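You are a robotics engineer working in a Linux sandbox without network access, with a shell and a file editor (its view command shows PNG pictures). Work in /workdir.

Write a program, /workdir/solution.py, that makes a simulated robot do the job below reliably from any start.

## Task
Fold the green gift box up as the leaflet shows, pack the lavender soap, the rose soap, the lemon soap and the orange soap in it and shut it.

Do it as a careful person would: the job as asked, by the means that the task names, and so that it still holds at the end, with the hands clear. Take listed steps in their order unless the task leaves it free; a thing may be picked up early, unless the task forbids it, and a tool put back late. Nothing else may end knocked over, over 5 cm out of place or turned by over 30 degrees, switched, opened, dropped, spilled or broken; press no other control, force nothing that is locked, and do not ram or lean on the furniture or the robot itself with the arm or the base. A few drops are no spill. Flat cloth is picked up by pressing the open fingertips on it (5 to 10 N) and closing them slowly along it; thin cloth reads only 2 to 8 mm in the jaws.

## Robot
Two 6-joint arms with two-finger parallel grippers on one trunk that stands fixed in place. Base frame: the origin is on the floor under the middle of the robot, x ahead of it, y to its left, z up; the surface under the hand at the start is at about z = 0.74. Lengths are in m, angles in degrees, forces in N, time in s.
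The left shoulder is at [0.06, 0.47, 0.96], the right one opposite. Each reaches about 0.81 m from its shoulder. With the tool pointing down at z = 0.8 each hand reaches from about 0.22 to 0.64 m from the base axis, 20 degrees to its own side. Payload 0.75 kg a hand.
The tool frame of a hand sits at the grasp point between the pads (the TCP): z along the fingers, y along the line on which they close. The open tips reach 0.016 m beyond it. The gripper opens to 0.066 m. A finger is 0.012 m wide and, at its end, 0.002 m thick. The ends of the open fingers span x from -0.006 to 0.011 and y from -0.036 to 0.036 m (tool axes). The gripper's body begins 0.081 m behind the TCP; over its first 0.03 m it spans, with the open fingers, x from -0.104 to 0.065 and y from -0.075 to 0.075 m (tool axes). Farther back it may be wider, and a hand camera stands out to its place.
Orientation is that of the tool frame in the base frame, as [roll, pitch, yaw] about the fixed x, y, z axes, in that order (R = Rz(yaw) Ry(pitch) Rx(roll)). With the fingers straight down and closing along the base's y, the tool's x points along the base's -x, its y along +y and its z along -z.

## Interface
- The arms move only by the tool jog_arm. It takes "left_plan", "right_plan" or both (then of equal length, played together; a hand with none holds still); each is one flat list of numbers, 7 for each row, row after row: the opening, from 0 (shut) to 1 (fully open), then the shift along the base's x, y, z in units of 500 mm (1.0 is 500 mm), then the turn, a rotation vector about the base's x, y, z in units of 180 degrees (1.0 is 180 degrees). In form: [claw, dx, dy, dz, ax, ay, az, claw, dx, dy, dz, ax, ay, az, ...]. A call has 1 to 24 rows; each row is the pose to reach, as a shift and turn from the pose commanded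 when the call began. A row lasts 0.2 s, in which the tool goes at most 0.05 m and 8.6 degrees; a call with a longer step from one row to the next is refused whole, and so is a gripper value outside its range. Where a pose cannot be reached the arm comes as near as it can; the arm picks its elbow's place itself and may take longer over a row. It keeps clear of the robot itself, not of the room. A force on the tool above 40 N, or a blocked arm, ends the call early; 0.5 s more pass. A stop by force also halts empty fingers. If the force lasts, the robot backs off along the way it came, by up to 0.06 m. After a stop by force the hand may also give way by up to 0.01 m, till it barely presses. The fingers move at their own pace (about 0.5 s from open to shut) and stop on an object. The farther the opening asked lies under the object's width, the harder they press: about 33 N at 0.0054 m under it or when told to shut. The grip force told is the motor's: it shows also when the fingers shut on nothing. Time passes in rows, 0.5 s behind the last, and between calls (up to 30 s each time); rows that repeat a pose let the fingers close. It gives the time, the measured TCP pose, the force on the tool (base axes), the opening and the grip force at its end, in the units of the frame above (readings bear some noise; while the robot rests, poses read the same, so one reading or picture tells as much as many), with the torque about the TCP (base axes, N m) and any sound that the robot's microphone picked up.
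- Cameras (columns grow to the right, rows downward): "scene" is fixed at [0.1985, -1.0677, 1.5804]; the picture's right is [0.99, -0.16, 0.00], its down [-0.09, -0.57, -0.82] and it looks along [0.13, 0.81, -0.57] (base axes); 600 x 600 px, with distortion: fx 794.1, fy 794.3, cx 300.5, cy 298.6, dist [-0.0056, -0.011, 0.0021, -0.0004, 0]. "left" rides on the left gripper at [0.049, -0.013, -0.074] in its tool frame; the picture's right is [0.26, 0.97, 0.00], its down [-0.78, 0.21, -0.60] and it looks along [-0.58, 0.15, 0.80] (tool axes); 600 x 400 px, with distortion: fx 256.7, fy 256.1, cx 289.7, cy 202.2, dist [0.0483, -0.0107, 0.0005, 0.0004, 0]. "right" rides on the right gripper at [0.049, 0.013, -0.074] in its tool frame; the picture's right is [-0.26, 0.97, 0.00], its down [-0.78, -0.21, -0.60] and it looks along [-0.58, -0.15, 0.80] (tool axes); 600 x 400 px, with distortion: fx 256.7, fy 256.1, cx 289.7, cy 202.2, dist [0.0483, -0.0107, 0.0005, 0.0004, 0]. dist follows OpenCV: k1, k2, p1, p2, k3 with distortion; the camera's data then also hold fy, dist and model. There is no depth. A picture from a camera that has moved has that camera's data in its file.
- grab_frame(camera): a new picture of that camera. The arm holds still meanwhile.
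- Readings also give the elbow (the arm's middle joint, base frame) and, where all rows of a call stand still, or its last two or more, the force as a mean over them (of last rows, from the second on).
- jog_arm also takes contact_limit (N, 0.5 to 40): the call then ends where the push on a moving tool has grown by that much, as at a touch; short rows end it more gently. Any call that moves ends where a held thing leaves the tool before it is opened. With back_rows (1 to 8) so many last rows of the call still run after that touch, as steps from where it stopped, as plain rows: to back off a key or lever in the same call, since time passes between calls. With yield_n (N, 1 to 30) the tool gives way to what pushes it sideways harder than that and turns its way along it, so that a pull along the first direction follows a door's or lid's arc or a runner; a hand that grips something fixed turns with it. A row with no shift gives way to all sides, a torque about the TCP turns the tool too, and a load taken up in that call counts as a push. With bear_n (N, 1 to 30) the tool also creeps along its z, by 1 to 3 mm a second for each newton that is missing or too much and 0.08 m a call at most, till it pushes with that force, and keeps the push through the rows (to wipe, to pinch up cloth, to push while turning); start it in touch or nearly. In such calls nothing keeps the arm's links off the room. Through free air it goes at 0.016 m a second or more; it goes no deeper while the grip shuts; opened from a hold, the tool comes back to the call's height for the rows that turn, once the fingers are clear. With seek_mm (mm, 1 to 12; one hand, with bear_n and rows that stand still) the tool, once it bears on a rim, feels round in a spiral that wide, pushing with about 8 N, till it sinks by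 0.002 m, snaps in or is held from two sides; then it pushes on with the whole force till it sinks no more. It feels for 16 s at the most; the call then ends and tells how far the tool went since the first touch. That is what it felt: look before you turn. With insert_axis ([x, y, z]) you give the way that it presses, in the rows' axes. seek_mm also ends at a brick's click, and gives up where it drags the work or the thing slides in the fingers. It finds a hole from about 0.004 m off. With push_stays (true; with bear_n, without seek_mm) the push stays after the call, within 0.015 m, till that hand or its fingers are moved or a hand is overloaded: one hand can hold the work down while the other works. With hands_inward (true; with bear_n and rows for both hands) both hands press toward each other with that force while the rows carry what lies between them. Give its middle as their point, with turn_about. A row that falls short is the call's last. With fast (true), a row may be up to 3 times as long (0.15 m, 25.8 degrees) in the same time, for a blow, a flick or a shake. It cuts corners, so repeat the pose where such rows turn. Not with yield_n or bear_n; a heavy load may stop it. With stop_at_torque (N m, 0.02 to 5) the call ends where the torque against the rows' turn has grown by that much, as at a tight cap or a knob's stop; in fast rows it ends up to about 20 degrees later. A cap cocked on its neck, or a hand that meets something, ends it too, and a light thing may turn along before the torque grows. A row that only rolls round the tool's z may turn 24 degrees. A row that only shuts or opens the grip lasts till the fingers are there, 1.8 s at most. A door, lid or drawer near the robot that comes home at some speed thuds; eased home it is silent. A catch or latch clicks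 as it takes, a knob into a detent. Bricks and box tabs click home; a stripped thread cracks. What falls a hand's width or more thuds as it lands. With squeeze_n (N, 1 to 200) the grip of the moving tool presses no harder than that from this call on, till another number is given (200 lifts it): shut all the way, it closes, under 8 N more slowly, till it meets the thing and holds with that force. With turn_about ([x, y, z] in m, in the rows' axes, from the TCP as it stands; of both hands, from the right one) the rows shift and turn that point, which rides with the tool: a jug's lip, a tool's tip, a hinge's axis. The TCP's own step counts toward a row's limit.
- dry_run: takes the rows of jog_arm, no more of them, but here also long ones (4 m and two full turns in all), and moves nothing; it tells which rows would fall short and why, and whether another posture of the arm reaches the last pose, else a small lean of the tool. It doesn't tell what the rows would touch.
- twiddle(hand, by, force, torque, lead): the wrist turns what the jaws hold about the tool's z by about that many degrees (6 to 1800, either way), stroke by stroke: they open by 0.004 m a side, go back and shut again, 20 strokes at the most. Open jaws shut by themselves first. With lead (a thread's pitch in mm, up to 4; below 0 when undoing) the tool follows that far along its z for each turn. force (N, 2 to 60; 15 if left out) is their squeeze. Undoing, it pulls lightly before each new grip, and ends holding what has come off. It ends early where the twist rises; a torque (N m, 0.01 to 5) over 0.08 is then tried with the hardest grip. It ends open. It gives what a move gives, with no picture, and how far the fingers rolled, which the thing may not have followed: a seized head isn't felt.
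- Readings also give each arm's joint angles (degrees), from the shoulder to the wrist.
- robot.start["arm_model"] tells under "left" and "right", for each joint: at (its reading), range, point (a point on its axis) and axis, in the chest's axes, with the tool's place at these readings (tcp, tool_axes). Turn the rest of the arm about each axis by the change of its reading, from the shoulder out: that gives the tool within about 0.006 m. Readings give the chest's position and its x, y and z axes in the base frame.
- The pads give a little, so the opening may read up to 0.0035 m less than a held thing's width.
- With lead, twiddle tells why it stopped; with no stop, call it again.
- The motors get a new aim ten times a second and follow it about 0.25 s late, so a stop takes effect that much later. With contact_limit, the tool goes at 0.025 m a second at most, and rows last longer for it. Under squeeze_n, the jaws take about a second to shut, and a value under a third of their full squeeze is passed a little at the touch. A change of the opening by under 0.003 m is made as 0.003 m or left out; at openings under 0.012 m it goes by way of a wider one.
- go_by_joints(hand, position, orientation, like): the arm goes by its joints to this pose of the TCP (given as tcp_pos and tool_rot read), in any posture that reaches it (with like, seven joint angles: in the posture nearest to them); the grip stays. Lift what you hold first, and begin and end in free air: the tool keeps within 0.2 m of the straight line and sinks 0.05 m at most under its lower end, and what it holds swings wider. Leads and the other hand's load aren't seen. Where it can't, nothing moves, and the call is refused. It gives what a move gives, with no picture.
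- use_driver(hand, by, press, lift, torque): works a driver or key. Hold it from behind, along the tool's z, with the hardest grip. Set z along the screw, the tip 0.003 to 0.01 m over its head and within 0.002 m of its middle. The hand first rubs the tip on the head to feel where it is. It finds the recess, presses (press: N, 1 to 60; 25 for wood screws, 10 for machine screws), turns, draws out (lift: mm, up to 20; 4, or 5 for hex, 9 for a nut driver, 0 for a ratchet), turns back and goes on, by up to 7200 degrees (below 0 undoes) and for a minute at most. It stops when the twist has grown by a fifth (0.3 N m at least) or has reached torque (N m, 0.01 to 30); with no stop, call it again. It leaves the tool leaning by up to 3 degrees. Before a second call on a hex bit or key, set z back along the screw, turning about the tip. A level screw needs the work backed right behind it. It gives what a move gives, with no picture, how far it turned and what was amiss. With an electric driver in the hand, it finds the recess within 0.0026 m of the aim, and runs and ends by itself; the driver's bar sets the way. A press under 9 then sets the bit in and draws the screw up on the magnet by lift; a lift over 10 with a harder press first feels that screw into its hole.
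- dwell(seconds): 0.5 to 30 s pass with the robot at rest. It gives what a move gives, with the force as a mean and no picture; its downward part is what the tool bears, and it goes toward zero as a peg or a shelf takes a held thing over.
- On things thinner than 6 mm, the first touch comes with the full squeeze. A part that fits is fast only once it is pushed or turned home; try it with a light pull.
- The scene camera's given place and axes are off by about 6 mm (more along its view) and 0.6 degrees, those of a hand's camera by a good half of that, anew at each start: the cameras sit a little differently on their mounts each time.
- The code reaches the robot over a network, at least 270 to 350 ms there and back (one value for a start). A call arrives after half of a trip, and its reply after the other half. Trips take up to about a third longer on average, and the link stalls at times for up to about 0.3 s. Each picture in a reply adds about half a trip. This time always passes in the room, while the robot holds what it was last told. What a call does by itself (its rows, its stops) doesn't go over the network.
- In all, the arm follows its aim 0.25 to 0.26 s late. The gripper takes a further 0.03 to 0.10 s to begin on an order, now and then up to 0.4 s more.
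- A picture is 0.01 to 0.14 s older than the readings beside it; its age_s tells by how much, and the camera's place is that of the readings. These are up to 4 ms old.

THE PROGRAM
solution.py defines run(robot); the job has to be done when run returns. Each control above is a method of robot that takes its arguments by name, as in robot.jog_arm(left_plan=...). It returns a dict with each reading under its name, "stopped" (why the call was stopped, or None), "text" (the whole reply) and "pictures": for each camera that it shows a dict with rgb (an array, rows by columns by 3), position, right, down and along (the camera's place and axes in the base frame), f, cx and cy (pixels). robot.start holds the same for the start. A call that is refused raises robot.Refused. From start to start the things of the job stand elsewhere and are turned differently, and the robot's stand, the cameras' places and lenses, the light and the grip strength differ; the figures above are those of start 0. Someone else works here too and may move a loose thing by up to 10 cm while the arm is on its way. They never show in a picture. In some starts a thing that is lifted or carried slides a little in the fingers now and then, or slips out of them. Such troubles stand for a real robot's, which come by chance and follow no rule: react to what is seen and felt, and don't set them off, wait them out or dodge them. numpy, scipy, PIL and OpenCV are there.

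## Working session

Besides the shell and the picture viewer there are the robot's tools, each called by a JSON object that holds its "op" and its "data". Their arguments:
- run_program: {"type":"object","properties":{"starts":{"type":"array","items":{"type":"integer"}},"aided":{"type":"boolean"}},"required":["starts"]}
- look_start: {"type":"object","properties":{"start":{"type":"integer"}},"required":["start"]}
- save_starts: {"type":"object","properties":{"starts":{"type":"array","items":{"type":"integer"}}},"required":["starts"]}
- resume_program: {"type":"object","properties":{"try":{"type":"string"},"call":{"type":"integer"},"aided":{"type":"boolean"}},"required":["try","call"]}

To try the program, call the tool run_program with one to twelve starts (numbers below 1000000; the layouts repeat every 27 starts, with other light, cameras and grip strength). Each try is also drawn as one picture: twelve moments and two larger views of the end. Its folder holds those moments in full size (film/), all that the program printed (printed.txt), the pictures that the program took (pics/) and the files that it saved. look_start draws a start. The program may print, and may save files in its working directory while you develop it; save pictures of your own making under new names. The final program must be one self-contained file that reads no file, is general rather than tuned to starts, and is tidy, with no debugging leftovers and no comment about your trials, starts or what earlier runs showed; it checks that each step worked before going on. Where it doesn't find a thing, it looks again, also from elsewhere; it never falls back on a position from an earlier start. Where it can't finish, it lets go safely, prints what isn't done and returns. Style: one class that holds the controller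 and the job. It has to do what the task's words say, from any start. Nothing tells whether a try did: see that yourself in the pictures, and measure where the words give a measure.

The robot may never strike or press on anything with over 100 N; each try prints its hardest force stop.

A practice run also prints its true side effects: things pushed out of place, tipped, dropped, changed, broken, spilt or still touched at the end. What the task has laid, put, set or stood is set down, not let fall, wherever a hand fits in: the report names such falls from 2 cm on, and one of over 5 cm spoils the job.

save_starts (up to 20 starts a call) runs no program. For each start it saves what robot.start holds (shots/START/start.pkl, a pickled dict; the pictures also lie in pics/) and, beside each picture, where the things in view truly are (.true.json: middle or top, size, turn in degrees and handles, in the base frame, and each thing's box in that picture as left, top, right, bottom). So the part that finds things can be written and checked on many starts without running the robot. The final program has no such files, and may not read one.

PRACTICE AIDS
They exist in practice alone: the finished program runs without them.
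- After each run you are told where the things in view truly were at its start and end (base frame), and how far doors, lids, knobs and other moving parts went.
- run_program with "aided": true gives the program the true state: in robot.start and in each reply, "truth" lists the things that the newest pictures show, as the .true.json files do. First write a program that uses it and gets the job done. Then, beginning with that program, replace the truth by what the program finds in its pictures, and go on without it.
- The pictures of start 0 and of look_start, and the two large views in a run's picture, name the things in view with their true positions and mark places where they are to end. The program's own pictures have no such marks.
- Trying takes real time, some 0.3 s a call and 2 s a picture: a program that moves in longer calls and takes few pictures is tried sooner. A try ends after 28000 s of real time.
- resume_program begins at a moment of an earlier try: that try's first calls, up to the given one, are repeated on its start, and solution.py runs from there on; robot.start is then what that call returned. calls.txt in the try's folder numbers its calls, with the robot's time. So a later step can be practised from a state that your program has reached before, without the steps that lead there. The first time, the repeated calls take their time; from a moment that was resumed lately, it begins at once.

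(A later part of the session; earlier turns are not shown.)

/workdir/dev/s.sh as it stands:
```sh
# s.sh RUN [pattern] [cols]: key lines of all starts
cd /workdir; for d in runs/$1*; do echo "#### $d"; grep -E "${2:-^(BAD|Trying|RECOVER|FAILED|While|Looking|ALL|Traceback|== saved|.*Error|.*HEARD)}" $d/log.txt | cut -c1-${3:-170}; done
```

{"op": "run_program", "data": {"starts": [135,138,140,142,147,149,152,154,155,157], "aided": true}}

```text
start 135: the program ran to its end; ended at 1248 s after 570 calls; force stops 0; side effects: none; picture: runs/065_start135/film.png
truly, at the start (base frame, m): green gift box middle [0.378, 0.081, 0.741], turned 4.0 degrees; lavender soap middle [0.414, -0.27, 0.749], turned 112.0 degrees; green gift box inside top [0.378, 0.083, 0.743], turned 4.0 degrees; rose soap middle [0.31, -0.249, 0.749], turned 76.0 degrees; lemon soap middle [0.398, -0.146, 0.749], turned 37.0 degrees; orange soap middle [0.524, -0.268, 0.749], turned -22.0 degrees; green gift box front wall middle [0.385, -0.019, 0.741], turned to -0.0 degrees (shut 90.0, open 0.0); green gift box wall top middle [0.387, -0.046, 0.741], turned to -0.0 degrees (shut 90.0, open 0.0); green gift box left front ear middle [0.275, -0.029, 0.741], turned to -0.0 degrees (shut 90.0, open 0.0); green gift box inner wall middle [0.389, -0.073, 0.741], turned to 0.0 degrees (shut 90.0, open 0.0); green gift box left side middle [0.268, 0.074, 0.741], turned to 0.0 degrees (shut 90.0, open 0.0); green gift box right front ear middle [0.495, -0.013, 0.741], turned to -0.0 degrees (shut 90.0, open 0.0); green gift box right side middle [0.488, 0.089, 0.741], turned to 0.0 degrees (shut 90.0, open 0.0); green gift box back wall middle [0.371, 0.182, 0.741], turned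 to -0.0 degrees (shut 90.0, open 0.0); green gift box left back ear middle [0.261, 0.174, 0.741], turned to 0.0 degrees (shut 90.0, open 0.0); green gift box right back ear middle [0.481, 0.189, 0.741], turned to 0.0 degrees (shut 90.0, open 0.0)
truly, at the end (base frame, m): green gift box middle [0.356, -0.029, 0.741], turned 7.0 degrees; green gift box wall top middle [0.365, -0.102, 0.79], turned to 84.8 degrees (shut 90.0, open 0.0); green gift box front wall middle [0.366, -0.106, 0.766], turned to 89.4 degrees (shut 90.0, open 0.0); green gift box lid flap middle [0.364, -0.094, 0.768], turned to 86.4 degrees (shut 90.0, open 0.0); green gift box inner wall middle [0.365, -0.099, 0.766], turned to 94.3 degrees (shut 90.0, open 0.0); green gift box lid middle [0.355, -0.022, 0.789], turned to 93.2 degrees (shut 90.0, open 0.0); green gift box left lid wing middle [0.275, -0.035, 0.77], turned to 93.8 degrees (shut 90.0, open 0.0); green gift box left side middle [0.27, -0.04, 0.766], turned to 89.6 degrees (shut 90.0, open 0.0); green gift box right side middle [0.442, -0.019, 0.766], turned to 89.5 degrees (shut 90.0, open 0.0); green gift box back wall middle [0.347, 0.048, 0.766], turned to 87.5 degrees (shut 90.0, open 0.0)
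truly, parts that move: green gift box front wall turns from 90 (shut) to 0 (open) degrees: -0 at the start, -0 to 92.5 on the way, 89.4 at the end; green gift box wall top turns from 90 (shut) to 0 (open) degrees: -0 at the start, -0.1 to 94.1 on the way, 84.8 at the end; green gift box left front ear turns from 90 (shut) to 0 (open) degrees: -0 at the start, -0.8 to 143.9 on the way, 89.6 at the end; green gift box inner wall turns from 90 (shut) to 0 (open) degrees: 0 at the start, 0 to 111.1 on the way, 94.3 at the end; green gift box left side turns from 90 (shut) to 0 (open) degrees: 0 at the start, 0 to 140.6 on the way, 89.6 at the end; green gift box right front ear turns from 90 (shut) to 0 (open) degrees: -0 at the start, -6.1 to 146.3 on the way, 89.6 at the end; green gift box right side turns from 90 (shut) to 0 (open) degrees: 0 at the start, 0 to 137.5 on the way, 89.5 at the end; green gift box back wall turns from 90 (shut) to 0 (open) degrees: -0 at the start, -1.1 to 91.5 on the way, 87.5 at the end

start 138: the program ran to its end; ended at 1245 s after 574 calls; force stops 0; side effects: none; picture: runs/065_start138/film.png
truly, at the start (base frame, m): green gift box middle [0.367, 0.095, 0.741], turned -11.0 degrees; lavender soap middle [0.344, -0.185, 0.749], turned 20.0 degrees; green gift box inside top [0.367, 0.096, 0.743], turned -11.0 degrees; rose soap middle [0.301, -0.284, 0.749], turned 114.0 degrees; lemon soap middle [0.482, -0.189, 0.749], turned -23.0 degrees; orange soap middle [0.436, -0.355, 0.749], turned -120.0 degrees; green gift box inner wall middle [0.336, -0.057, 0.741], turned to 0.0 degrees (shut 90.0, open 0.0); green gift box left front ear middle [0.238, 0.016, 0.741], turned to -0.0 degrees (shut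 90.0, open 0.0); green gift box front wall middle [0.347, -0.004, 0.741], turned to -0.0 degrees (shut 90.0, open 0.0); green gift box wall top middle [0.341, -0.031, 0.741], turned to -0.0 degrees (shut 90.0, open 0.0); green gift box left side middle [0.258, 0.116, 0.741], turned to 0.0 degrees (shut 90.0, open 0.0); green gift box right front ear middle [0.455, -0.028, 0.741], turned to -0.0 degrees (shut 90.0, open 0.0); green gift box right side middle [0.475, 0.073, 0.741], turned to 0.0 degrees (shut 90.0, open 0.0); green gift box left back ear middle [0.278, 0.215, 0.741], turned to 0.0 degrees (shut 90.0, open 0.0); green gift box back wall middle [0.386, 0.193, 0.741], turned to -0.0 degrees (shut 90.0, open 0.0); green gift box right back ear middle [0.495, 0.171, 0.741], turned to 0.0 degrees (shut 90.0, open 0.0)
truly, at the end (base frame, m): green gift box middle [0.354, -0.04, 0.741], turned 7.0 degrees; green gift box wall top middle [0.363, -0.113, 0.79], turned to 85.3 degrees (shut 90.0, open 0.0); green gift box front wall middle [0.364, -0.116, 0.766], turned to 89.4 degrees (shut 90.0, open 0.0); green gift box inner wall middle [0.363, -0.109, 0.766], turned to 93.8 degrees (shut 90.0, open 0.0); green gift box lid flap middle [0.362, -0.105, 0.767], turned to 86.2 degrees (shut 90.0, open 0.0); green gift box lid middle [0.354, -0.033, 0.788], turned to 93.5 degrees (shut 90.0, open 0.0); green gift box left lid wing middle [0.274, -0.046, 0.77], turned to 94.6 degrees (shut 90.0, open 0.0); green gift box left side middle [0.269, -0.051, 0.766], turned to 90.7 degrees (shut 90.0, open 0.0); green gift box right side middle [0.44, -0.03, 0.766], turned to 90.8 degrees (shut 90.0, open 0.0); green gift box back wall middle [0.345, 0.037, 0.766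], turned to 87.5 degrees (shut 90.0, open 0.0)
truly, parts that move: green gift box inner wall turns from 90 (shut) to 0 (open) degrees: 0 at the start, 0 to 111.7 on the way, 93.8 at the end; green gift box left front ear turns from 90 (shut) to 0 (open) degrees: -0 at the start, -9.6 to 143.4 on the way, 89.6 at the end; green gift box front wall turns from 90 (shut) to 0 (open) degrees: -0 at the start, -0 to 92.4 on the way, 89.4 at the end; green gift box wall top turns from 90 (shut) to 0 (open) degrees: -0 at the start, -0.1 to 94.1 on the way, 85.3 at the end; green gift box left side turns from 90 (shut) to 0 (open) degrees: 0 at the start, 0 to 139.2 on the way, 90.7 at the end; green gift box right front ear turns from 90 (shut) to 0 (open) degrees: -0 at the start, -7.9 to 146.7 on the way, 89.6 at the end; green gift box right side turns from 90 (shut) to 0 (open) degrees: 0 at the start, 0 to 138.1 on the way, 90.8 at the end; green gift box left back ear turns from 90 (shut) to 0 (open) degrees: 0 at the start, -9.6 to 148.8 on the way, 89.5 at the end

start 140: the program ran to its end; ended at 1466 s after 696 calls; force stops 0; side effects: none; picture: runs/065_start140/film.png
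truly, at the start (base frame, m): green gift box middle [0.38, 0.206, 0.741], turned -3.0 degrees; lavender soap middle [0.336, -0.124, 0.749], turned 105.0 degrees; green gift box inside top [0.38, 0.207, 0.743], turned -3.0 degrees; rose soap middle [0.503, -0.165, 0.749], turned -127.0 degrees; lemon soap middle [0.514, 0.031, 0.749], turned 11.0 degrees; orange soap middle [0.521, -0.043, 0.749], turned 28.0 degrees; green gift box front wall middle [0.375, 0.105, 0.741], turned to -0.0 degrees (shut 90.0, open 0.0); green gift box wall top middle [0.373, 0.078, 0.741], turned to -0.0 degrees (shut 90.0, open 0.0); green gift box right side middle [0.49, 0.2, 0.741], turned to 0.0 degrees (shut 90.0, open 0.0); green gift box left side middle [0.269, 0.211, 0.741], turned to 0.0 degrees (shut 90.0, open 0.0); green gift box inner wall middle [0.372, 0.051, 0.741], turned to 0.0 degrees (shut 90.0, open 0.0); green gift box right front ear middle [0.485, 0.098, 0.741], turned to -0.0 degrees (shut 90.0, open 0.0); green gift box back wall middle [0.385, 0.306, 0.741], turned to -0.0 degrees (shut 90.0, open 0.0); green gift box left front ear middle [0.264, 0.109, 0.741], turned to -0.0 degrees (shut 90.0, open 0.0); green gift box right back ear middle [0.495, 0.3, 0.741], turned to 0.0 degrees (shut 90.0, open 0.0); green gift box left back ear middle [0.275, 0.311, 0.741], turned to 0.0 degrees (shut 90.0, open 0.0)
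truly, at the end (base frame, m): green gift box middle [0.364, -0.028, 0.741], turned 8.0 degrees; green gift box wall top middle [0.373, -0.101, 0.79], turned to 84.9 degrees (shut 90.0, open 0.0); green gift box lid flap middle [0.372, -0.093, 0.769], turned to 86.9 degrees (shut 90.0, open 0.0); green gift box front wall middle [0.374, -0.104, 0.766], turned to 89.4 degrees (shut 90.0, open 0.0); green gift box inner wall middle [0.373, -0.097, 0.766], turned to 94.2 degrees (shut 90.0, open 0.0); green gift box lid middle [0.363, -0.021, 0.789], turned to 92.8 degrees (shut 90.0, open 0.0); green gift box left side middle [0.278, -0.04, 0.766], turned to 89.5 degrees (shut 90.0, open 0.0); green gift box back wall middle [0.353, 0.049, 0.766], turned to 87.4 degrees (shut 90.0, open 0.0); green gift box right side middle [0.45, -0.017, 0.766], turned to 89.5 degrees (shut 90.0, open 0.0)
truly, parts that move: green gift box front wall turns from 90 (shut) to 0 (open) degrees: -0 at the start, -0 to 92.4 on the way, 89.4 at the end; green gift box wall top turns from 90 (shut) to 0 (open) degrees: -0 at the start, -0.1 to 94.1 on the way, 84.9 at the end; green gift box right side turns from 90 (shut) to 0 (open) degrees: 0 at the start, 0 to 138.2 on the way, 89.5 at the end; green gift box left side turns from 90 (shut) to 0 (open) degrees: 0 at the start, 0 to 141.2 on the way, 89.5 at the end; green gift box inner wall turns from 90 (shut) to 0 (open) degrees: 0 at the start, 0 to 111 on the way, 94.2 at the end; green gift box right front ear turns from 90 (shut) to 0 (open) degrees: -0 at the start, -7.6 to 146.4 on the way, 89.6 at the end; green gift box back wall turns from 90 (shut) to 0 (open) degrees: -0 at the start, -1 to 91.6 on the way, 87.4 at the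 end; green gift box left front ear turns from 90 (shut) to 0 (open) degrees: -0 at the start, -13.9 to 142.2 on the way, 89.6 at the end

start 142: the program ran to its end; ended at 1345 s after 617 calls; force stops 0; side effects: none; picture: runs/065_start142/film.png
truly, at the start (base frame, m): green gift box middle [0.328, 0.01, 0.741], turned -23.0 degrees; lavender soap middle [0.302, -0.336, 0.749], turned -40.0 degrees; green gift box inside top [0.329, 0.012, 0.743], turned -23.0 degrees; rose soap middle [0.542, -0.19, 0.749], turned -144.0 degrees; lemon soap middle [0.372, -0.245, 0.749], turned -47.0 degrees; orange soap middle [0.435, -0.343, 0.749], turned -50.0 degrees; green gift box front wall middle [0.289, -0.082, 0.741], turned to -0.0 degrees (shut 90.0, open 0.0); green gift box wall top middle [0.278, -0.107, 0.741], turned to -0.0 degrees (shut 90.0, open 0.0); green gift box left side middle [0.227, 0.054, 0.741], turned to 0.0 degrees (shut 90.0, open 0.0); green gift box left front ear middle [0.186, -0.04, 0.741], turned to -0.0 degrees (shut 90.0, open 0.0); green gift box inner wall middle [0.267, -0.132, 0.741], turned to 0.0 degrees (shut 90.0, open 0.0); green gift box right side middle [0.43, -0.034, 0.741], turned to 0.0 degrees (shut 90.0, open 0.0); green gift box back wall middle [0.368, 0.103, 0.741], turned to -0.0 degrees (shut 90.0, open 0.0); green gift box right front ear middle [0.389, -0.128, 0.741], turned to -0.0 degrees (shut 90.0, open 0.0); green gift box left back ear middle [0.267, 0.146, 0.741], turned to 0.0 degrees (shut 90.0, open 0.0); green gift box right back ear middle [0.47, 0.058, 0.741], turned to 0.0 degrees (shut 90.0, open 0.0)
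truly, at the end (base frame, m): green gift box middle [0.362, -0.044, 0.741], turned 7.0 degrees; green gift box wall top middle [0.371, -0.117, 0.79], turned to 85.1 degrees (shut 90.0, open 0.0); green gift box front wall middle [0.372, -0.12, 0.766], turned to 89.4 degrees (shut 90.0, open 0.0); green gift box lid flap middle [0.37, -0.109, 0.768], turned to 86.4 degrees (shut 90.0, open 0.0); green gift box inner wall middle [0.371, -0.113, 0.766], turned to 94.0 degrees (shut 90.0, open 0.0); green gift box lid middle [0.361, -0.037, 0.788], turned to 93.3 degrees (shut 90.0, open 0.0); green gift box left lid wing middle [0.282, -0.05, 0.77], turned to 95.0 degrees (shut 90.0, open 0.0); green gift box left side middle [0.277, -0.055, 0.766], turned to 91.1 degrees (shut 90.0, open 0.0); green gift box right side middle [0.448, -0.034, 0.766], turned to 90.7 degrees (shut 90.0, open 0.0); green gift box back wall middle [0.352, 0.033, 0.766], turned to 87.5 degrees (shut 90.0, open 0.0); leaflet middle [0.66, 0.133, 0.873], turned -86.0 degrees
truly, parts that move: green gift box front wall turns from 90 (shut) to 0 (open) degrees: -0 at the start, -0 to 92.7 on the way, 89.4 at the end; green gift box wall top turns from 90 (shut) to 0 (open) degrees: -0 at the start, -0.1 to 94.1 on the way, 85.1 at the end; green gift box left side turns from 90 (shut) to 0 (open) degrees: 0 at the start, 0 to 139.3 on the way, 91.1 at the end; green gift box left front ear turns from 90 (shut) to 0 (open) degrees: -0 at the start, -9.9 to 142.4 on the way, 89.6 at the end; green gift box inner wall turns from 90 (shut) to 0 (open) degrees: 0 at the start, 0 to 111.4 on the way, 94 at the end; green gift box right side turns from 90 (shut) to 0 (open) degrees: 0 at the start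, 0 to 136.6 on the way, 90.7 at the end; green gift box back wall turns from 90 (shut) to 0 (open) degrees: -0 at the start, -1 to 91.6 on the way, 87.5 at the end; green gift box right front ear turns from 90 (shut) to 0 (open) degrees: -0 at the start, -5.1 to 145.4 on the way, 89.6 at the end

start 147: the program ran to its end; ended at 1303 s after 598 calls; force stops 0; side effects: none; picture: runs/065_start147/film.png
truly, at the start (base frame, m): green gift box middle [0.468, 0.154, 0.741], turned 3.0 degrees; lavender soap middle [0.336, -0.126, 0.749], turned 48.0 degrees; green gift box inside top [0.468, 0.155, 0.743], turned 3.0 degrees; rose soap middle [0.551, -0.187, 0.749], turned -180.0 degrees; lemon soap middle [0.647, -0.263, 0.749], turned 146.0 degrees; orange soap middle [0.378, -0.258, 0.749], turned 80.0 degrees; green gift box left side middle [0.357, 0.147, 0.741], turned to 0.0 degrees (shut 90.0, open 0.0); green gift box left front ear middle [0.363, 0.045, 0.741], turned to -0.0 degrees (shut 90.0, open 0.0); green gift box front wall middle [0.474, 0.053, 0.741], turned to -0.0 degrees (shut 90.0, open 0.0); green gift box wall top middle [0.475, 0.026, 0.741], turned to -0.0 degrees (shut 90.0, open 0.0); green gift box left back ear middle [0.352, 0.247, 0.741], turned to 0.0 degrees (shut 90.0, open 0.0); green gift box inner wall middle [0.477, -0.001, 0.741], turned to 0.0 degrees (shut 90.0, open 0.0); green gift box back wall middle [0.462, 0.254, 0.741], turned to -0.0 degrees (shut 90.0, open 0.0); green gift box right side middle [0.578, 0.16, 0.741], turned to 0.0 degrees (shut 90.0, open 0.0); green gift box right front ear middle [0.584, 0.058, 0.741], turned to -0.0 degrees (shut 90.0, open 0.0); green gift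 box right back ear middle [0.572, 0.26, 0.741], turned to 0.0 degrees (shut 90.0, open 0.0)
truly, at the end (base frame, m): green gift box middle [0.363, -0.033, 0.741], turned 8.0 degrees; green gift box wall top middle [0.374, -0.106, 0.79], turned to 85.0 degrees (shut 90.0, open 0.0); green gift box lid flap middle [0.372, -0.097, 0.769], turned to 86.7 degrees (shut 90.0, open 0.0); green gift box front wall middle [0.374, -0.109, 0.766], turned to 89.4 degrees (shut 90.0, open 0.0); green gift box inner wall middle [0.373, -0.102, 0.766], turned to 94.1 degrees (shut 90.0, open 0.0); green gift box lid middle [0.362, -0.026, 0.789], turned to 92.9 degrees (shut 90.0, open 0.0); green gift box left lid wing middle [0.282, -0.04, 0.771], turned to 93.2 degrees (shut 90.0, open 0.0); green gift box left side middle [0.277, -0.045, 0.766], turned to 89.9 degrees (shut 90.0, open 0.0); green gift box right side middle [0.449, -0.021, 0.766], turned to 89.6 degrees (shut 90.0, open 0.0); green gift box back wall middle [0.352, 0.044, 0.766], turned to 87.4 degrees (shut 90.0, open 0.0)
truly, parts that move: green gift box left side turns from 90 (shut) to 0 (open) degrees: 0 at the start, 0 to 139.2 on the way, 89.9 at the end; green gift box left front ear turns from 90 (shut) to 0 (open) degrees: -0 at the start, -9.8 to 142.2 on the way, 89.6 at the end; green gift box front wall turns from 90 (shut) to 0 (open) degrees: -0 at the start, -0 to 92.8 on the way, 89.4 at the end; green gift box wall top turns from 90 (shut) to 0 (open) degrees: -0 at the start, -0.1 to 94.3 on the way, 85 at the end; green gift box left back ear turns from 90 (shut) to 0 (open) degrees: 0 at the start, -9.8 to 148 on the way, 89.4 at the end; green gift box inner wall turns from 90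 (shut) to 0 (open) degrees: 0 at the start, 0 to 111.7 on the way, 94.1 at the end; green gift box back wall turns from 90 (shut) to 0 (open) degrees: -0 at the start, -1 to 91.6 on the way, 87.4 at the end; green gift box right side turns from 90 (shut) to 0 (open) degrees: 0 at the start, 0 to 137.8 on the way, 89.6 at the end

start 149: the program ran to its end; ended at 1382 s after 650 calls; force stops 0; side effects: none; picture: runs/065_start149/film.png
truly, at the start (base frame, m): green gift box middle [0.313, 0.241, 0.741], turned 29.0 degrees; lavender soap middle [0.488, -0.031, 0.749], turned -99.0 degrees; green gift box inside top [0.312, 0.243, 0.743], turned 29.0 degrees; rose soap middle [0.288, -0.115, 0.749], turned 97.0 degrees; lemon soap middle [0.39, -0.048, 0.749], turned -96.0 degrees; orange soap middle [0.47, -0.187, 0.749], turned 144.0 degrees; green gift box front wall middle [0.362, 0.153, 0.741], turned to -0.0 degrees (shut 90.0, open 0.0); green gift box wall top middle [0.375, 0.129, 0.741], turned to -0.0 degrees (shut 90.0, open 0.0); green gift box inner wall middle [0.388, 0.105, 0.741], turned to 0.0 degrees (shut 90.0, open 0.0); green gift box right front ear middle [0.459, 0.205, 0.741], turned to -0.0 degrees (shut 90.0, open 0.0); green gift box right side middle [0.41, 0.295, 0.741], turned to 0.0 degrees (shut 90.0, open 0.0); green gift box left front ear middle [0.266, 0.098, 0.741], turned to -0.0 degrees (shut 90.0, open 0.0); green gift box left side middle [0.216, 0.188, 0.741], turned to 0.0 degrees (shut 90.0, open 0.0); green gift box back wall middle [0.264, 0.329, 0.741], turned to -0.0 degrees (shut 90.0, open 0.0); green gift box right back ear middle [0.361, 0.382, 0.741], turned to 0.0 degrees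 (shut 90.0, open 0.0); leaflet middle [0.641, 0.321, 0.873], turned -96.0 degrees
truly, at the end (base frame, m): green gift box middle [0.358, -0.034, 0.741], turned 8.0 degrees; green gift box wall top middle [0.368, -0.107, 0.79], turned to 85.1 degrees (shut 90.0, open 0.0); green gift box front wall middle [0.368, -0.11, 0.766], turned to 89.4 degrees (shut 90.0, open 0.0); green gift box lid flap middle [0.366, -0.099, 0.768], turned to 86.4 degrees (shut 90.0, open 0.0); green gift box inner wall middle [0.367, -0.103, 0.766], turned to 94.0 degrees (shut 90.0, open 0.0); green gift box lid middle [0.357, -0.027, 0.788], turned to 93.3 degrees (shut 90.0, open 0.0); green gift box left lid wing middle [0.277, -0.041, 0.77], turned to 94.8 degrees (shut 90.0, open 0.0); green gift box left side middle [0.272, -0.046, 0.766], turned to 89.4 degrees (shut 90.0, open 0.0); green gift box right side middle [0.443, -0.023, 0.766], turned to 89.6 degrees (shut 90.0, open 0.0); green gift box back wall middle [0.347, 0.043, 0.766], turned to 87.5 degrees (shut 90.0, open 0.0); leaflet middle [0.641, 0.321, 0.873], turned -96.0 degrees
truly, parts that move: green gift box front wall turns from 90 (shut) to 0 (open) degrees: -0 at the start, -0 to 92.4 on the way, 89.4 at the end; green gift box wall top turns from 90 (shut) to 0 (open) degrees: -0 at the start, -0.1 to 94.1 on the way, 85.1 at the end; green gift box inner wall turns from 90 (shut) to 0 (open) degrees: 0 at the start, 0 to 111.7 on the way, 94 at the end; green gift box right front ear turns from 90 (shut) to 0 (open) degrees: -0 at the start, -6.5 to 145.4 on the way, 89.6 at the end; green gift box right side turns from 90 (shut) to 0 (open) degrees: 0 at the start, 0 to 137.7 on the way, 89.6 at the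 end; green gift box left front ear turns from 90 (shut) to 0 (open) degrees: -0 at the start, -12.4 to 142.3 on the way, 89.6 at the end; green gift box left side turns from 90 (shut) to 0 (open) degrees: 0 at the start, 0 to 140.5 on the way, 89.4 at the end; green gift box back wall turns from 90 (shut) to 0 (open) degrees: -0 at the start, -1 to 91.5 on the way, 87.5 at the end

start 152: the program ran to its end; ended at 1318 s after 594 calls; force stops 0; side effects: none; picture: runs/065_start152/film.png
truly, at the start (base frame, m): green gift box middle [0.343, 0.153, 0.741], turned 16.0 degrees; lavender soap middle [0.57, -0.227, 0.749], turned 78.0 degrees; green gift box inside top [0.343, 0.155, 0.743], turned 16.0 degrees; rose soap middle [0.465, -0.298, 0.749], turned 157.0 degrees; lemon soap middle [0.329, -0.119, 0.749], turned 142.0 degrees; orange soap middle [0.479, -0.059, 0.749], turned -144.0 degrees; green gift box right side middle [0.45, 0.183, 0.741], turned to 0.0 degrees (shut 90.0, open 0.0); green gift box front wall middle [0.371, 0.056, 0.741], turned to -0.0 degrees (shut 90.0, open 0.0); green gift box right front ear middle [0.477, 0.084, 0.741], turned to -0.0 degrees (shut 90.0, open 0.0); green gift box wall top middle [0.378, 0.03, 0.741], turned to -0.0 degrees (shut 90.0, open 0.0); leaflet middle [0.598, 0.24, 0.873], turned -89.0 degrees; green gift box back wall middle [0.316, 0.25, 0.741], turned to -0.0 degrees (shut 90.0, open 0.0); green gift box inner wall middle [0.385, 0.004, 0.741], turned to 0.0 degrees (shut 90.0, open 0.0); green gift box right back ear middle [0.422, 0.279, 0.741], turned to 0.0 degrees (shut 90.0, open 0.0); green gift box left side middle [0.237, 0.123, 0.741], turned to 0.0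 degrees (shut 90.0, open 0.0); green gift box left front ear middle [0.265, 0.025, 0.741], turned to -0.0 degrees (shut 90.0, open 0.0)
truly, at the end (base frame, m): green gift box middle [0.362, -0.023, 0.741], turned 8.0 degrees; green gift box wall top middle [0.373, -0.095, 0.79], turned to 85.2 degrees (shut 90.0, open 0.0); green gift box front wall middle [0.373, -0.099, 0.766], turned to 89.4 degrees (shut 90.0, open 0.0); green gift box inner wall middle [0.372, -0.092, 0.766], turned to 93.9 degrees (shut 90.0, open 0.0); green gift box lid flap middle [0.371, -0.087, 0.767], turned to 86.1 degrees (shut 90.0, open 0.0); green gift box lid middle [0.361, -0.016, 0.788], turned to 93.6 degrees (shut 90.0, open 0.0); green gift box left side middle [0.277, -0.035, 0.766], turned to 90.7 degrees (shut 90.0, open 0.0); green gift box back wall middle [0.351, 0.054, 0.766], turned to 87.5 degrees (shut 90.0, open 0.0); green gift box right side middle [0.447, -0.01, 0.766], turned to 90.9 degrees (shut 90.0, open 0.0); leaflet middle [0.608, 0.243, 0.873], turned -87.0 degrees
truly, parts that move: green gift box right side turns from 90 (shut) to 0 (open) degrees: 0 at the start, 0 to 139.4 on the way, 90.9 at the end; green gift box front wall turns from 90 (shut) to 0 (open) degrees: -0 at the start, -0 to 93 on the way, 89.4 at the end; green gift box right front ear turns from 90 (shut) to 0 (open) degrees: -0 at the start, -10.2 to 147.5 on the way, 89.6 at the end; green gift box wall top turns from 90 (shut) to 0 (open) degrees: -0 at the start, -0 to 94.1 on the way, 85.2 at the end; green gift box back wall turns from 90 (shut) to 0 (open) degrees: -0 at the start, -0.8 to 91.6 on the way, 87.5 at the end; green gift box inner wall turns from 90 (shut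) to 0 (open) degrees: 0 at the start, 0 to 111.6 on the way, 93.9 at the end; green gift box right back ear turns from 90 (shut) to 0 (open) degrees: 0 at the start, -10.2 to 150.8 on the way, 89.5 at the end; green gift box left side turns from 90 (shut) to 0 (open) degrees: 0 at the start, 0 to 135.7 on the way, 90.7 at the end

start 154: the program ran to its end; ended at 1391 s after 626 calls; force stops 0; side effects: none; picture: runs/065_start154/film.png
truly, at the start (base frame, m): green gift box middle [0.345, 0.166, 0.741], turned -2.0 degrees; lavender soap middle [0.536, 0.134, 0.749], turned -84.0 degrees; green gift box inside top [0.345, 0.167, 0.743], turned -2.0 degrees; rose soap middle [0.414, -0.177, 0.749], turned -42.0 degrees; lemon soap middle [0.563, -0.061, 0.749], turned -87.0 degrees; orange soap middle [0.537, -0.212, 0.749], turned -148.0 degrees; green gift box back wall middle [0.349, 0.266, 0.741], turned to -0.0 degrees (shut 90.0, open 0.0); green gift box right back ear middle [0.459, 0.262, 0.741], turned to 0.0 degrees (shut 90.0, open 0.0); green gift box right side middle [0.455, 0.161, 0.741], turned to 0.0 degrees (shut 90.0, open 0.0); green gift box left back ear middle [0.238, 0.27, 0.741], turned to 0.0 degrees (shut 90.0, open 0.0); green gift box lid middle [0.353, 0.362, 0.741], turned to 0.0 degrees (shut 90.0, open 0.0); green gift box left side middle [0.234, 0.17, 0.741], turned to -0.0 degrees (shut 90.0, open 0.0); green gift box front wall middle [0.341, 0.065, 0.741], turned to -0.0 degrees (shut 90.0, open 0.0); green gift box right lid wing middle [0.453, 0.361, 0.741], turned to 0.0 degrees (shut 90.0, open 0.0); green gift box left lid wing middle [0.252, 0.369, 0.741], turned to 0.0 degrees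 (shut 90.0, open 0.0); green gift box inner wall middle [0.339, 0.011, 0.741], turned to 0.0 degrees (shut 90.0, open 0.0)
truly, at the end (base frame, m): green gift box middle [0.368, -0.041, 0.741], turned 7.0 degrees; green gift box wall top middle [0.377, -0.114, 0.79], turned to 84.2 degrees (shut 90.0, open 0.0); green gift box front wall middle [0.377, -0.117, 0.766], turned to 89.4 degrees (shut 90.0, open 0.0); green gift box lid flap middle [0.376, -0.106, 0.768], turned to 86.5 degrees (shut 90.0, open 0.0); green gift box inner wall middle [0.376, -0.11, 0.767], turned to 94.9 degrees (shut 90.0, open 0.0); green gift box lid middle [0.367, -0.034, 0.789], turned to 93.1 degrees (shut 90.0, open 0.0); green gift box left lid wing middle [0.288, -0.046, 0.77], turned to 96.4 degrees (shut 90.0, open 0.0); green gift box left side middle [0.282, -0.051, 0.766], turned to 89.8 degrees (shut 90.0, open 0.0); green gift box right side middle [0.454, -0.031, 0.766], turned to 89.5 degrees (shut 90.0, open 0.0); green gift box left back ear middle [0.3, 0.025, 0.766], turned to 89.4 degrees (shut 90.0, open 0.0); green gift box back wall middle [0.359, 0.036, 0.766], turned to 87.5 degrees (shut 90.0, open 0.0)
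truly, parts that move: green gift box back wall turns from 90 (shut) to 0 (open) degrees: -0 at the start, -1 to 91.5 on the way, 87.5 at the end; green gift box right back ear turns from 90 (shut) to 0 (open) degrees: 0 at the start, -7.2 to 149.2 on the way, 89.4 at the end; green gift box right side turns from 90 (shut) to 0 (open) degrees: 0 at the start, 0 to 138 on the way, 89.5 at the end; green gift box left back ear turns from 90 (shut) to 0 (open) degrees: 0 at the start, -27.9 to 148.9 on the way, 89.4 at the end; green gift box lid turns from 90 (shut) to 0 (open) degrees: 0 at the start, -0.3 to 93.1 on the way, 93.1 at the end; green gift box left side turns from 90 (shut) to 0 (open) degrees: -0 at the start, -0 to 146.2 on the way, 89.8 at the end; green gift box front wall turns from 90 (shut) to 0 (open) degrees: -0 at the start, -0 to 91.1 on the way, 89.4 at the end; green gift box right lid wing turns from 90 (shut) to 0 (open) degrees: 0 at the start, 0 to 166 on the way, 99 at the end

start 155: the program ran to its end; ended at 1337 s after 601 calls; force stops 0; side effects: none; picture: runs/065_start155/film.png
truly, at the start (base frame, m): green gift box middle [0.279, 0.219, 0.741], turned -4.0 degrees; lavender soap middle [0.496, -0.033, 0.749], turned -63.0 degrees; green gift box inside top [0.279, 0.221, 0.743], turned -4.0 degrees; rose soap middle [0.316, -0.212, 0.749], turned -125.0 degrees; lemon soap middle [0.279, -0.025, 0.749], turned -15.0 degrees; orange soap middle [0.407, -0.26, 0.749], turned 47.0 degrees; green gift box right front ear middle [0.382, 0.109, 0.741], turned to -0.0 degrees (shut 90.0, open 0.0); green gift box right side middle [0.389, 0.212, 0.741], turned to 0.0 degrees (shut 90.0, open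 0.0); green gift box front wall middle [0.272, 0.118, 0.741], turned to -0.0 degrees (shut 90.0, open 0.0); green gift box wall top middle [0.27, 0.091, 0.741], turned to -0.0 degrees (shut 90.0, open 0.0); green gift box inner wall middle [0.268, 0.064, 0.741], turned to 0.0 degrees (shut 90.0, open 0.0); green gift box right back ear middle [0.396, 0.312, 0.741], turned to 0.0 degrees (shut 90.0, open 0.0); green gift box back wall middle [0.286, 0.32, 0.741], turned to -0.0 degrees (shut 90.0, open 0.0); leaflet middle [0.639, 0.275, 0.873], turned -97.0 degrees; green gift box left front ear middle [0.162, 0.124, 0.741], turned to -0.0 degrees (shut 90.0, open 0.0); green gift box left side middle [0.168, 0.226, 0.741], turned to 0.0 degrees (shut 90.0, open 0.0)
truly, at the end (base frame, m): green gift box middle [0.354, -0.03, 0.741], turned 6.0 degrees; green gift box wall top middle [0.362, -0.103, 0.79], turned to 85.3 degrees (shut 90.0, open 0.0); green gift box lid flap middle [0.361, -0.095, 0.769], turned to 86.8 degrees (shut 90.0, open 0.0); green gift box front wall middle [0.363, -0.106, 0.766], turned to 89.4 degrees (shut 90.0, open 0.0); green gift box inner wall middle [0.362, -0.099, 0.766], turned to 93.8 degrees (shut 90.0, open 0.0); green gift box lid middle [0.353, -0.023, 0.789], turned to 92.9 degrees (shut 90.0, open 0.0); green gift box left lid wing middle [0.272, -0.035, 0.771], turned to 88.8 degrees (shut 90.0, open 0.0); green gift box left side middle [0.268, -0.039, 0.766], turned to 89.5 degrees (shut 90.0, open 0.0); green gift box right side middle [0.44, -0.02, 0.766], turned to 89.5 degrees (shut 90.0, open 0.0); green gift box back wall middle [0.346, 0.047, 0.766], turned to 87.4 degrees (shut 90.0, open 0.0); leaflet middle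 [0.639, 0.275, 0.873], turned -97.0 degrees
truly, parts that move: green gift box right front ear turns from 90 (shut) to 0 (open) degrees: -0 at the start, -5.8 to 146.2 on the way, 89.6 at the end; green gift box right side turns from 90 (shut) to 0 (open) degrees: 0 at the start, 0 to 137.3 on the way, 89.5 at the end; green gift box front wall turns from 90 (shut) to 0 (open) degrees: -0 at the start, -0 to 92.4 on the way, 89.4 at the end; green gift box wall top turns from 90 (shut) to 0 (open) degrees: -0 at the start, -0.1 to 94.1 on the way, 85.3 at the end; green gift box inner wall turns from 90 (shut) to 0 (open) degrees: 0 at the start, 0 to 110.9 on the way, 93.8 at the end; green gift box right back ear turns from 90 (shut) to 0 (open) degrees: 0 at the start, -5.8 to 150.5 on the way, 89.4 at the end; green gift box back wall turns from 90 (shut) to 0 (open) degrees: -0 at the start, -1 to 91.6 on the way, 87.4 at the end; green gift box left front ear turns from 90 (shut) to 0 (open) degrees: -0 at the start, -14.4 to 142 on the way, 89.6 at the end

start 157: the program ran to its end; ended at 1320 s after 619 calls; force stops 0; side effects: none; picture: runs/065_start157/film.png
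truly, at the start (base frame, m): green gift box middle [0.514, 0.227, 0.741], turned -3.0 degrees; lavender soap middle [0.501, -0.188, 0.749], turned -61.0 degrees; green gift box inside top [0.514, 0.229, 0.743], turned -3.0 degrees; rose soap middle [0.345, 0.029, 0.749], turned -26.0 degrees; lemon soap middle [0.39, -0.074, 0.749], turned -83.0 degrees; orange soap middle [0.488, -0.074, 0.749], turned 6.0 degrees; green gift box left side middle [0.403, 0.234, 0.741], turned to 0.0 degrees (shut 90.0, open 0.0); green gift box left back ear middle [0.409, 0.334, 0.741], turned to 0.0 degrees (shut 90.0, open 0.0); green gift box left front ear middle [0.397, 0.132, 0.741], turned to -0.0 degrees (shut 90.0, open 0.0); green gift box back wall middle [0.52, 0.328, 0.741], turned to -0.0 degrees (shut 90.0, open 0.0); green gift box left lid wing middle [0.426, 0.432, 0.741], turned to 0.0 degrees (shut 90.0, open 0.0); green gift box front wall middle [0.508, 0.127, 0.741], turned to -0.0 degrees (shut 90.0, open 0.0); green gift box wall top middle [0.506, 0.099, 0.741], turned to -0.0 degrees (shut 90.0, open 0.0); green gift box lid middle [0.525, 0.423, 0.741], turned to 0.0 degrees (shut 90.0, open 0.0); green gift box inner wall middle [0.504, 0.072, 0.741], turned to 0.0 degrees (shut 90.0, open 0.0); green gift box right side middle [0.624, 0.22, 0.741], turned to 0.0 degrees (shut 90.0, open 0.0)
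truly, at the end (base frame, m): green gift box middle [0.356, -0.032, 0.741], turned 6.0 degrees; green gift box wall top middle [0.364, -0.105, 0.79], turned to 85.0 degrees (shut 90.0, open 0.0); green gift box front wall middle [0.365, -0.109, 0.766], turned to 89.4 degrees (shut 90.0, open 0.0); green gift box inner wall middle [0.364, -0.101, 0.766], turned to 94.1 degrees (shut 90.0, open 0.0); green gift box lid flap middle [0.363, -0.097, 0.767], turned to 86.1 degrees (shut 90.0, open 0.0); green gift box lid middle [0.355, -0.025, 0.788], turned to 93.6 degrees (shut 90.0, open 0.0); green gift box left lid wing middle [0.275, -0.037, 0.77], turned to 92.4 degrees (shut 90.0, open 0.0); green gift box left side middle [0.27, -0.042, 0.766], turned to 89.5 degrees (shut 90.0, open 0.0); green gift box right side middle [0.442, -0.023, 0.766], turned to 89.5 degrees (shut 90.0, open 0.0); green gift box back wall middle [0.348, 0.045, 0.766], turned to 87.5 degrees (shut 90.0, open 0.0)
truly, parts that move: green gift box left side turns from 90 (shut) to 0 (open) degrees: 0 at the start, 0 to 140.7 on the way, 89.5 at the end; green gift box left back ear turns from 90 (shut) to 0 (open) degrees: 0 at the start, -12.8 to 147.9 on the way, 89.4 at the end; green gift box left front ear turns from 90 (shut) to 0 (open) degrees: -0 at the start, -12.8 to 140.7 on the way, 89.6 at the end; green gift box back wall turns from 90 (shut) to 0 (open) degrees: -0 at the start, -1.1 to 91.6 on the way, 87.5 at the end; green gift box left lid wing turns from 90 (shut) to 0 (open) degrees: 0 at the start, 0 to 155.2 on the way, 92.4 at the end; green gift box front wall turns from 90 (shut) to 0 (open) degrees: -0 at the start, -0 to 92.5 on the way, 89.4 at the end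; green gift box wall top turns from 90 (shut) to 0 (open) degrees: -0 at the start, -0.1 to 94.1 on the way, 85 at the end; green gift box lid turns from 90 (shut) to 0 (open) degrees: 0 at the start, -0.4 to 93.6 on the way, 93.6 at the end
```

```bash
cd /workdir; sh dev/s.sh 065 '^(BAD|Trying|RECOVER|FAILED|While|Looking|ALL|Traceback|.*Error|.*SHORT)' 200
```

```text
#### runs/065_start135
ALL DONE
#### runs/065_start138
BAD 63 lr 362,-33,8 err 8,7,1 mis .06/.06/.32/.31/.45 bw=85/88 l=93/94 lf=86/86 lbe=83/89 llw=95/95 rbe=84/90 rlw=104/102 
ALL DONE
#### runs/065_start140
Trying to fold the left side up: the left side does not come off the table
RECOVER t 331.7 1052:fold_side|1020:fold_over|1003:pry
Trying to fold the left side up: the left side does not come off the table
RECOVER t 377.1 1052:fold_side|1020:fold_over|1003:pry
Trying to fold the left side up: the left side does not come off the table
RECOVER t 423.8 1052:fold_side|1020:fold_over|1003:pry
ALL DONE
#### runs/065_start142
Trying to fold the right lid wing: there is no room for the orange soap
RECOVER t 755.5 1268:fold_on_lid|1012:fold_over|792:bring|923:clear_room
Trying to fold the right lid wing: there is no room for the orange soap
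RECOVER t 778.6 1268:fold_on_lid|1012:fold_over|792:bring|923:clear_room
ALL DONE
#### runs/065_start147
Trying to pack the soaps: the orange soap is not between the fingers
RECOVER t 1182.8 959:pack_soaps|950:pack|896:pick_up
ALL DONE
#### runs/065_start149
Trying to fold the left side up: the left side does not come off the table
RECOVER t 326.6 1052:fold_side|1020:fold_over|1003:pry
ALL DONE
#### runs/065_start152
Trying to shut the lid: stopped in row 6 (right hand): the held thing left the tool; the commanded pose is now the measured one
RECOVER t 1213.9 1313:shut|1297:tuck_flap|280:go|276:move
BAD 62 lr 363,-22,8 err 2,1,0 mis .06/.06/.50/.54/.45 bw=85/88 l=92/94 lf=86/86 lbe=85/90 llw=99/94 rbe=85/90 rlw=104/100 
ALL DONE
#### runs/065_start154
ALL DONE
#### runs/065_start155
Trying to pack the soaps: the lavender soap is not between the fingers
RECOVER t 1137.1 959:pack_soaps|950:pack|896:pick_up
ALL DONE
#### runs/065_start157
Trying to pack the soaps: the orange soap is not between the fingers
RECOVER t 1199.7 959:pack_soaps|950:pack|896:pick_up
ALL DONE
```

View /workdir/runs/065_start152/film.png

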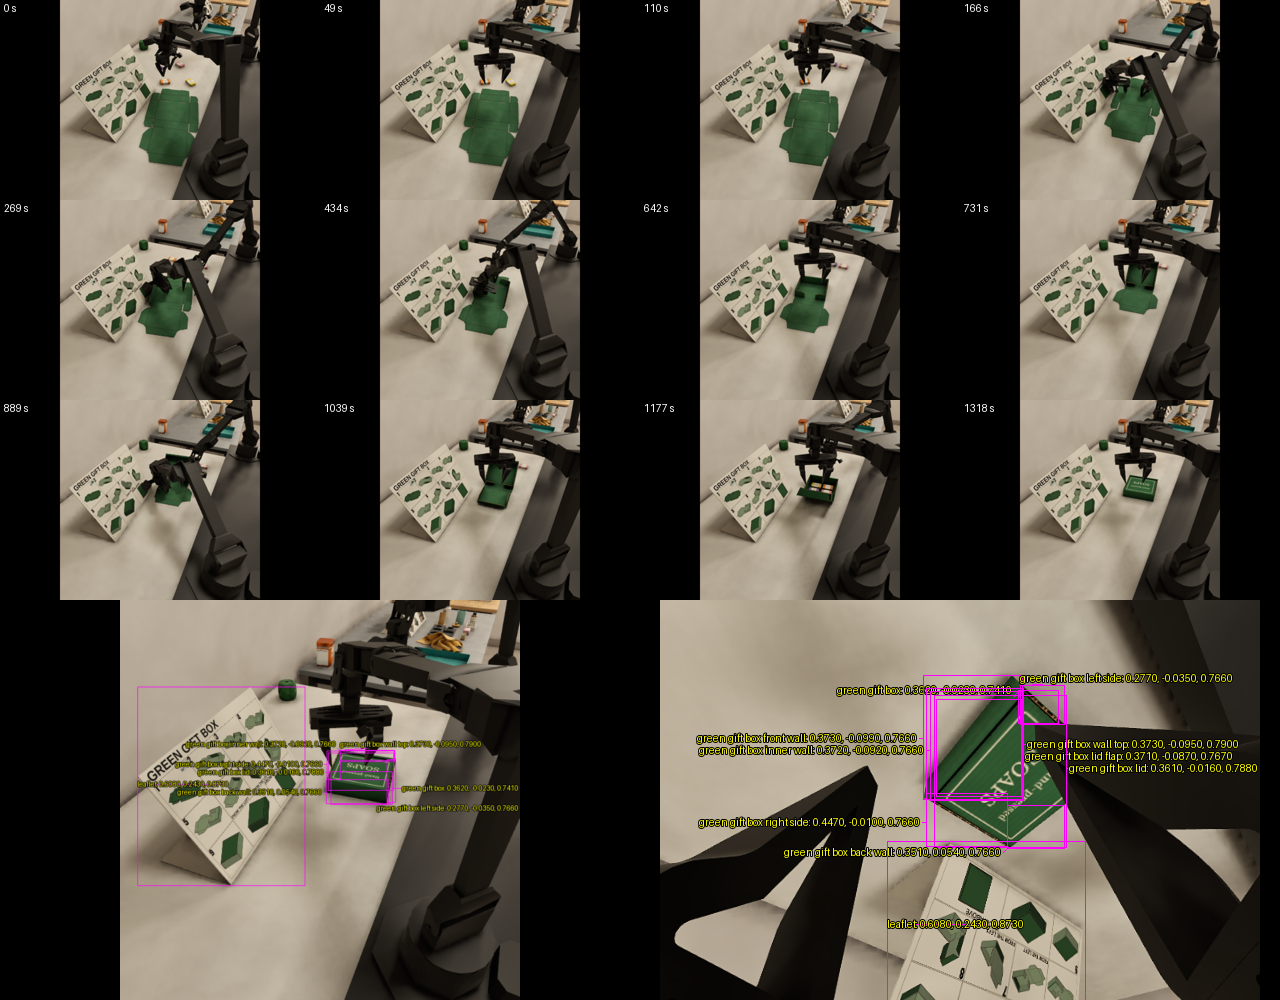

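```bash
cd /workdir; ls runs/065_start152 | head -20; ls runs/065_start152/pics | head -8; echo; grep -n -B12 -A22 'no room' runs/065_start142/log.txt | cut -c1-190 | head -70
```

```text
calls.txt
film
film.png
log.txt
pics
printed.txt
solution.py
st_1040.2.pkl
st_1042.0.pkl
st_1043.9.pkl
st_1077.7.pkl
st_1178.8.pkl
st_1318.0.pkl
st_132.4.pkl
st_229.7.pkl
st_314.5.pkl
st_404.6.pkl
st_485.5.pkl
st_51.0.pkl
st_556.5.pkl
000_left.json
000_left.png
000_right.json
000_right.png
000_scene.json
000_scene.png
005_left.json
005_left.png

110-LOOK 33 l 397,99,7 err -2,5,0 mis .01 lbe=87/87 rbe=91/89 
111-   ('grip',8.4) L -2,-68,21 lag -1,0,-1 d 2,-4,-1 iw=88 
112-   rolled L -3,109,153 lag 2,0,5 d 3,1,-1 wt=92 l=2 lbe=90 bw=91 b=93 rbe=90 
113-   held L -3,108,152 lag 2,0,3 d 3,2,-1 lbe=116 rbe=116 
114-LOOK 34 lr 388,-142,8 err 3,8,1 mis .02/.23/.02 b=41/42 bw=41/42 lbe=87/88 rbe=88/88 
115-== saved 10 t 727.8 real 957
116-== 10 fold the right lid wing
117-   soap ora 442,-336,-49(7,7,1)
118-LOOK 35 lr 388,-142,8 err 3,8,1 mis .03 b=41/42 bw=41/42 lbe=87/88 rbe=87/88 
119-   soap ora 442,-336,-49(7,7,1)
120-LOOK 36 lr 388,-142,8 err 3,8,1 mis .02 b=41/42 bw=41/42 lbe=87/88 rbe=87/88 
121-   soap ora 442,-336,-48(7,7,2)
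122:Trying to fold the right lid wing: there is no room for the orange soap
123-RECOVER t 755.5 1268:fold_on_lid|1012:fold_over|792:bring|923:clear_room
124-   home 0,-1,1 [0.1, -0.1, -0.0, -0.0, -0.1, 0.0] 0,0,0 [-0.1, -0.0, 0.0, 0.1, -0.1, -0.1]
125-LOOK 37 lr 388,-142,8 err 3,8,1 mis .04/.07/.03/.03/.02/.06 b=41/42 bw=41/42 lbe=87/88 rbe=87/88 
126-   soap ora 442,-336,-49(7,7,1)
127:Trying to fold the right lid wing: there is no room for the orange soap
128-RECOVER t 778.6 1268:fold_on_lid|1012:fold_over|792:bring|923:clear_room
129-   home 0,0,1 [-0.0, -0.2, 0.1, -0.0, -0.2, 0.2] 0,-1,1 [-0.0, -0.2, 0.0, -0.2, -0.0, 0.2]
130-LOOK 38 lr 388,-142,8 err 3,8,1 mis .04/.08/.03/.03/.03/.03 b=41/42 bw=42/42 lbe=88/88 rbe=88/88 
131-   soap ora 442,-335,-49(7,8,1)
132-   ('soap',39.2) R 33,-192,4 lag -2,-1,-2 d -4,-8,-1 wt=89 l=-0 lbe=88 bw=42 b=42 rbe=88 
133-LOOK 39 lr 388,-141,8 err 4,8,1 mis .02 b=41/42 bw=41/42 lbe=87/88 rbe=88/88 
134-LOOK 40 r 388,-141,8 err 3,9,1 mis .02 b=41/42 bw=40/42 lbe=87/88 rbe=88/88 
135-   ('grip',8.4) R 5,-15,116 lag 1,0,0 d -4,-6,-1 iw=91 
136-LOOK 41 lr 384,-171,8 err 5,9,1 mis .02/.14 b=43/43 bw=43/43 lbe=87/88 rbe=88/88 
137-LOOK 42 l 384,-172,8 err 4,8,1 mis .02 b=43/43 bw=43/43 lbe=88/88 rbe=88/88 
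138-   preload L 38,1 lag -2,2,1 d -5,-6,-1  
139-   4 L 35,7 lag -2,4,3 d -7,-6,0 rlw=8 
140-   8 L 35,10 lag -1,4,2 d -5,-6,0 rlw=13 
141-   12 L 35,7 lag 0,6,-4 d -4,-5,0 rlw=10 
142-   16 L 33,13 lag -1,7,-2 d -3,-5,1 rlw=16 
143-   20 L 33,14 lag 1,8,-5 d -1,-4,1 rlw=20 
144-   23 L 33,20 lag 1,7,-3 d 0,-4,1 rlw=28 
145-   27 L 31,20 lag 2,7,-7 d -1,-4,1  
146-LOOK 43 l 384,-170,10 err 4,6,1 mis .02 b=43/43 bw=43/43 lbe=88/88 rbe=87/88 rlw=9/11 
147-   under L 37,4 lag 8,0,4 d -5,-6,-1 rlw=15 
148-   up L 7,26 lag 12,4,4 d -5,-6,-1 rlw=78 
149-   arc L -20,16 lag 6,-2,5 d -5,-6,-1 rlw=149 
```

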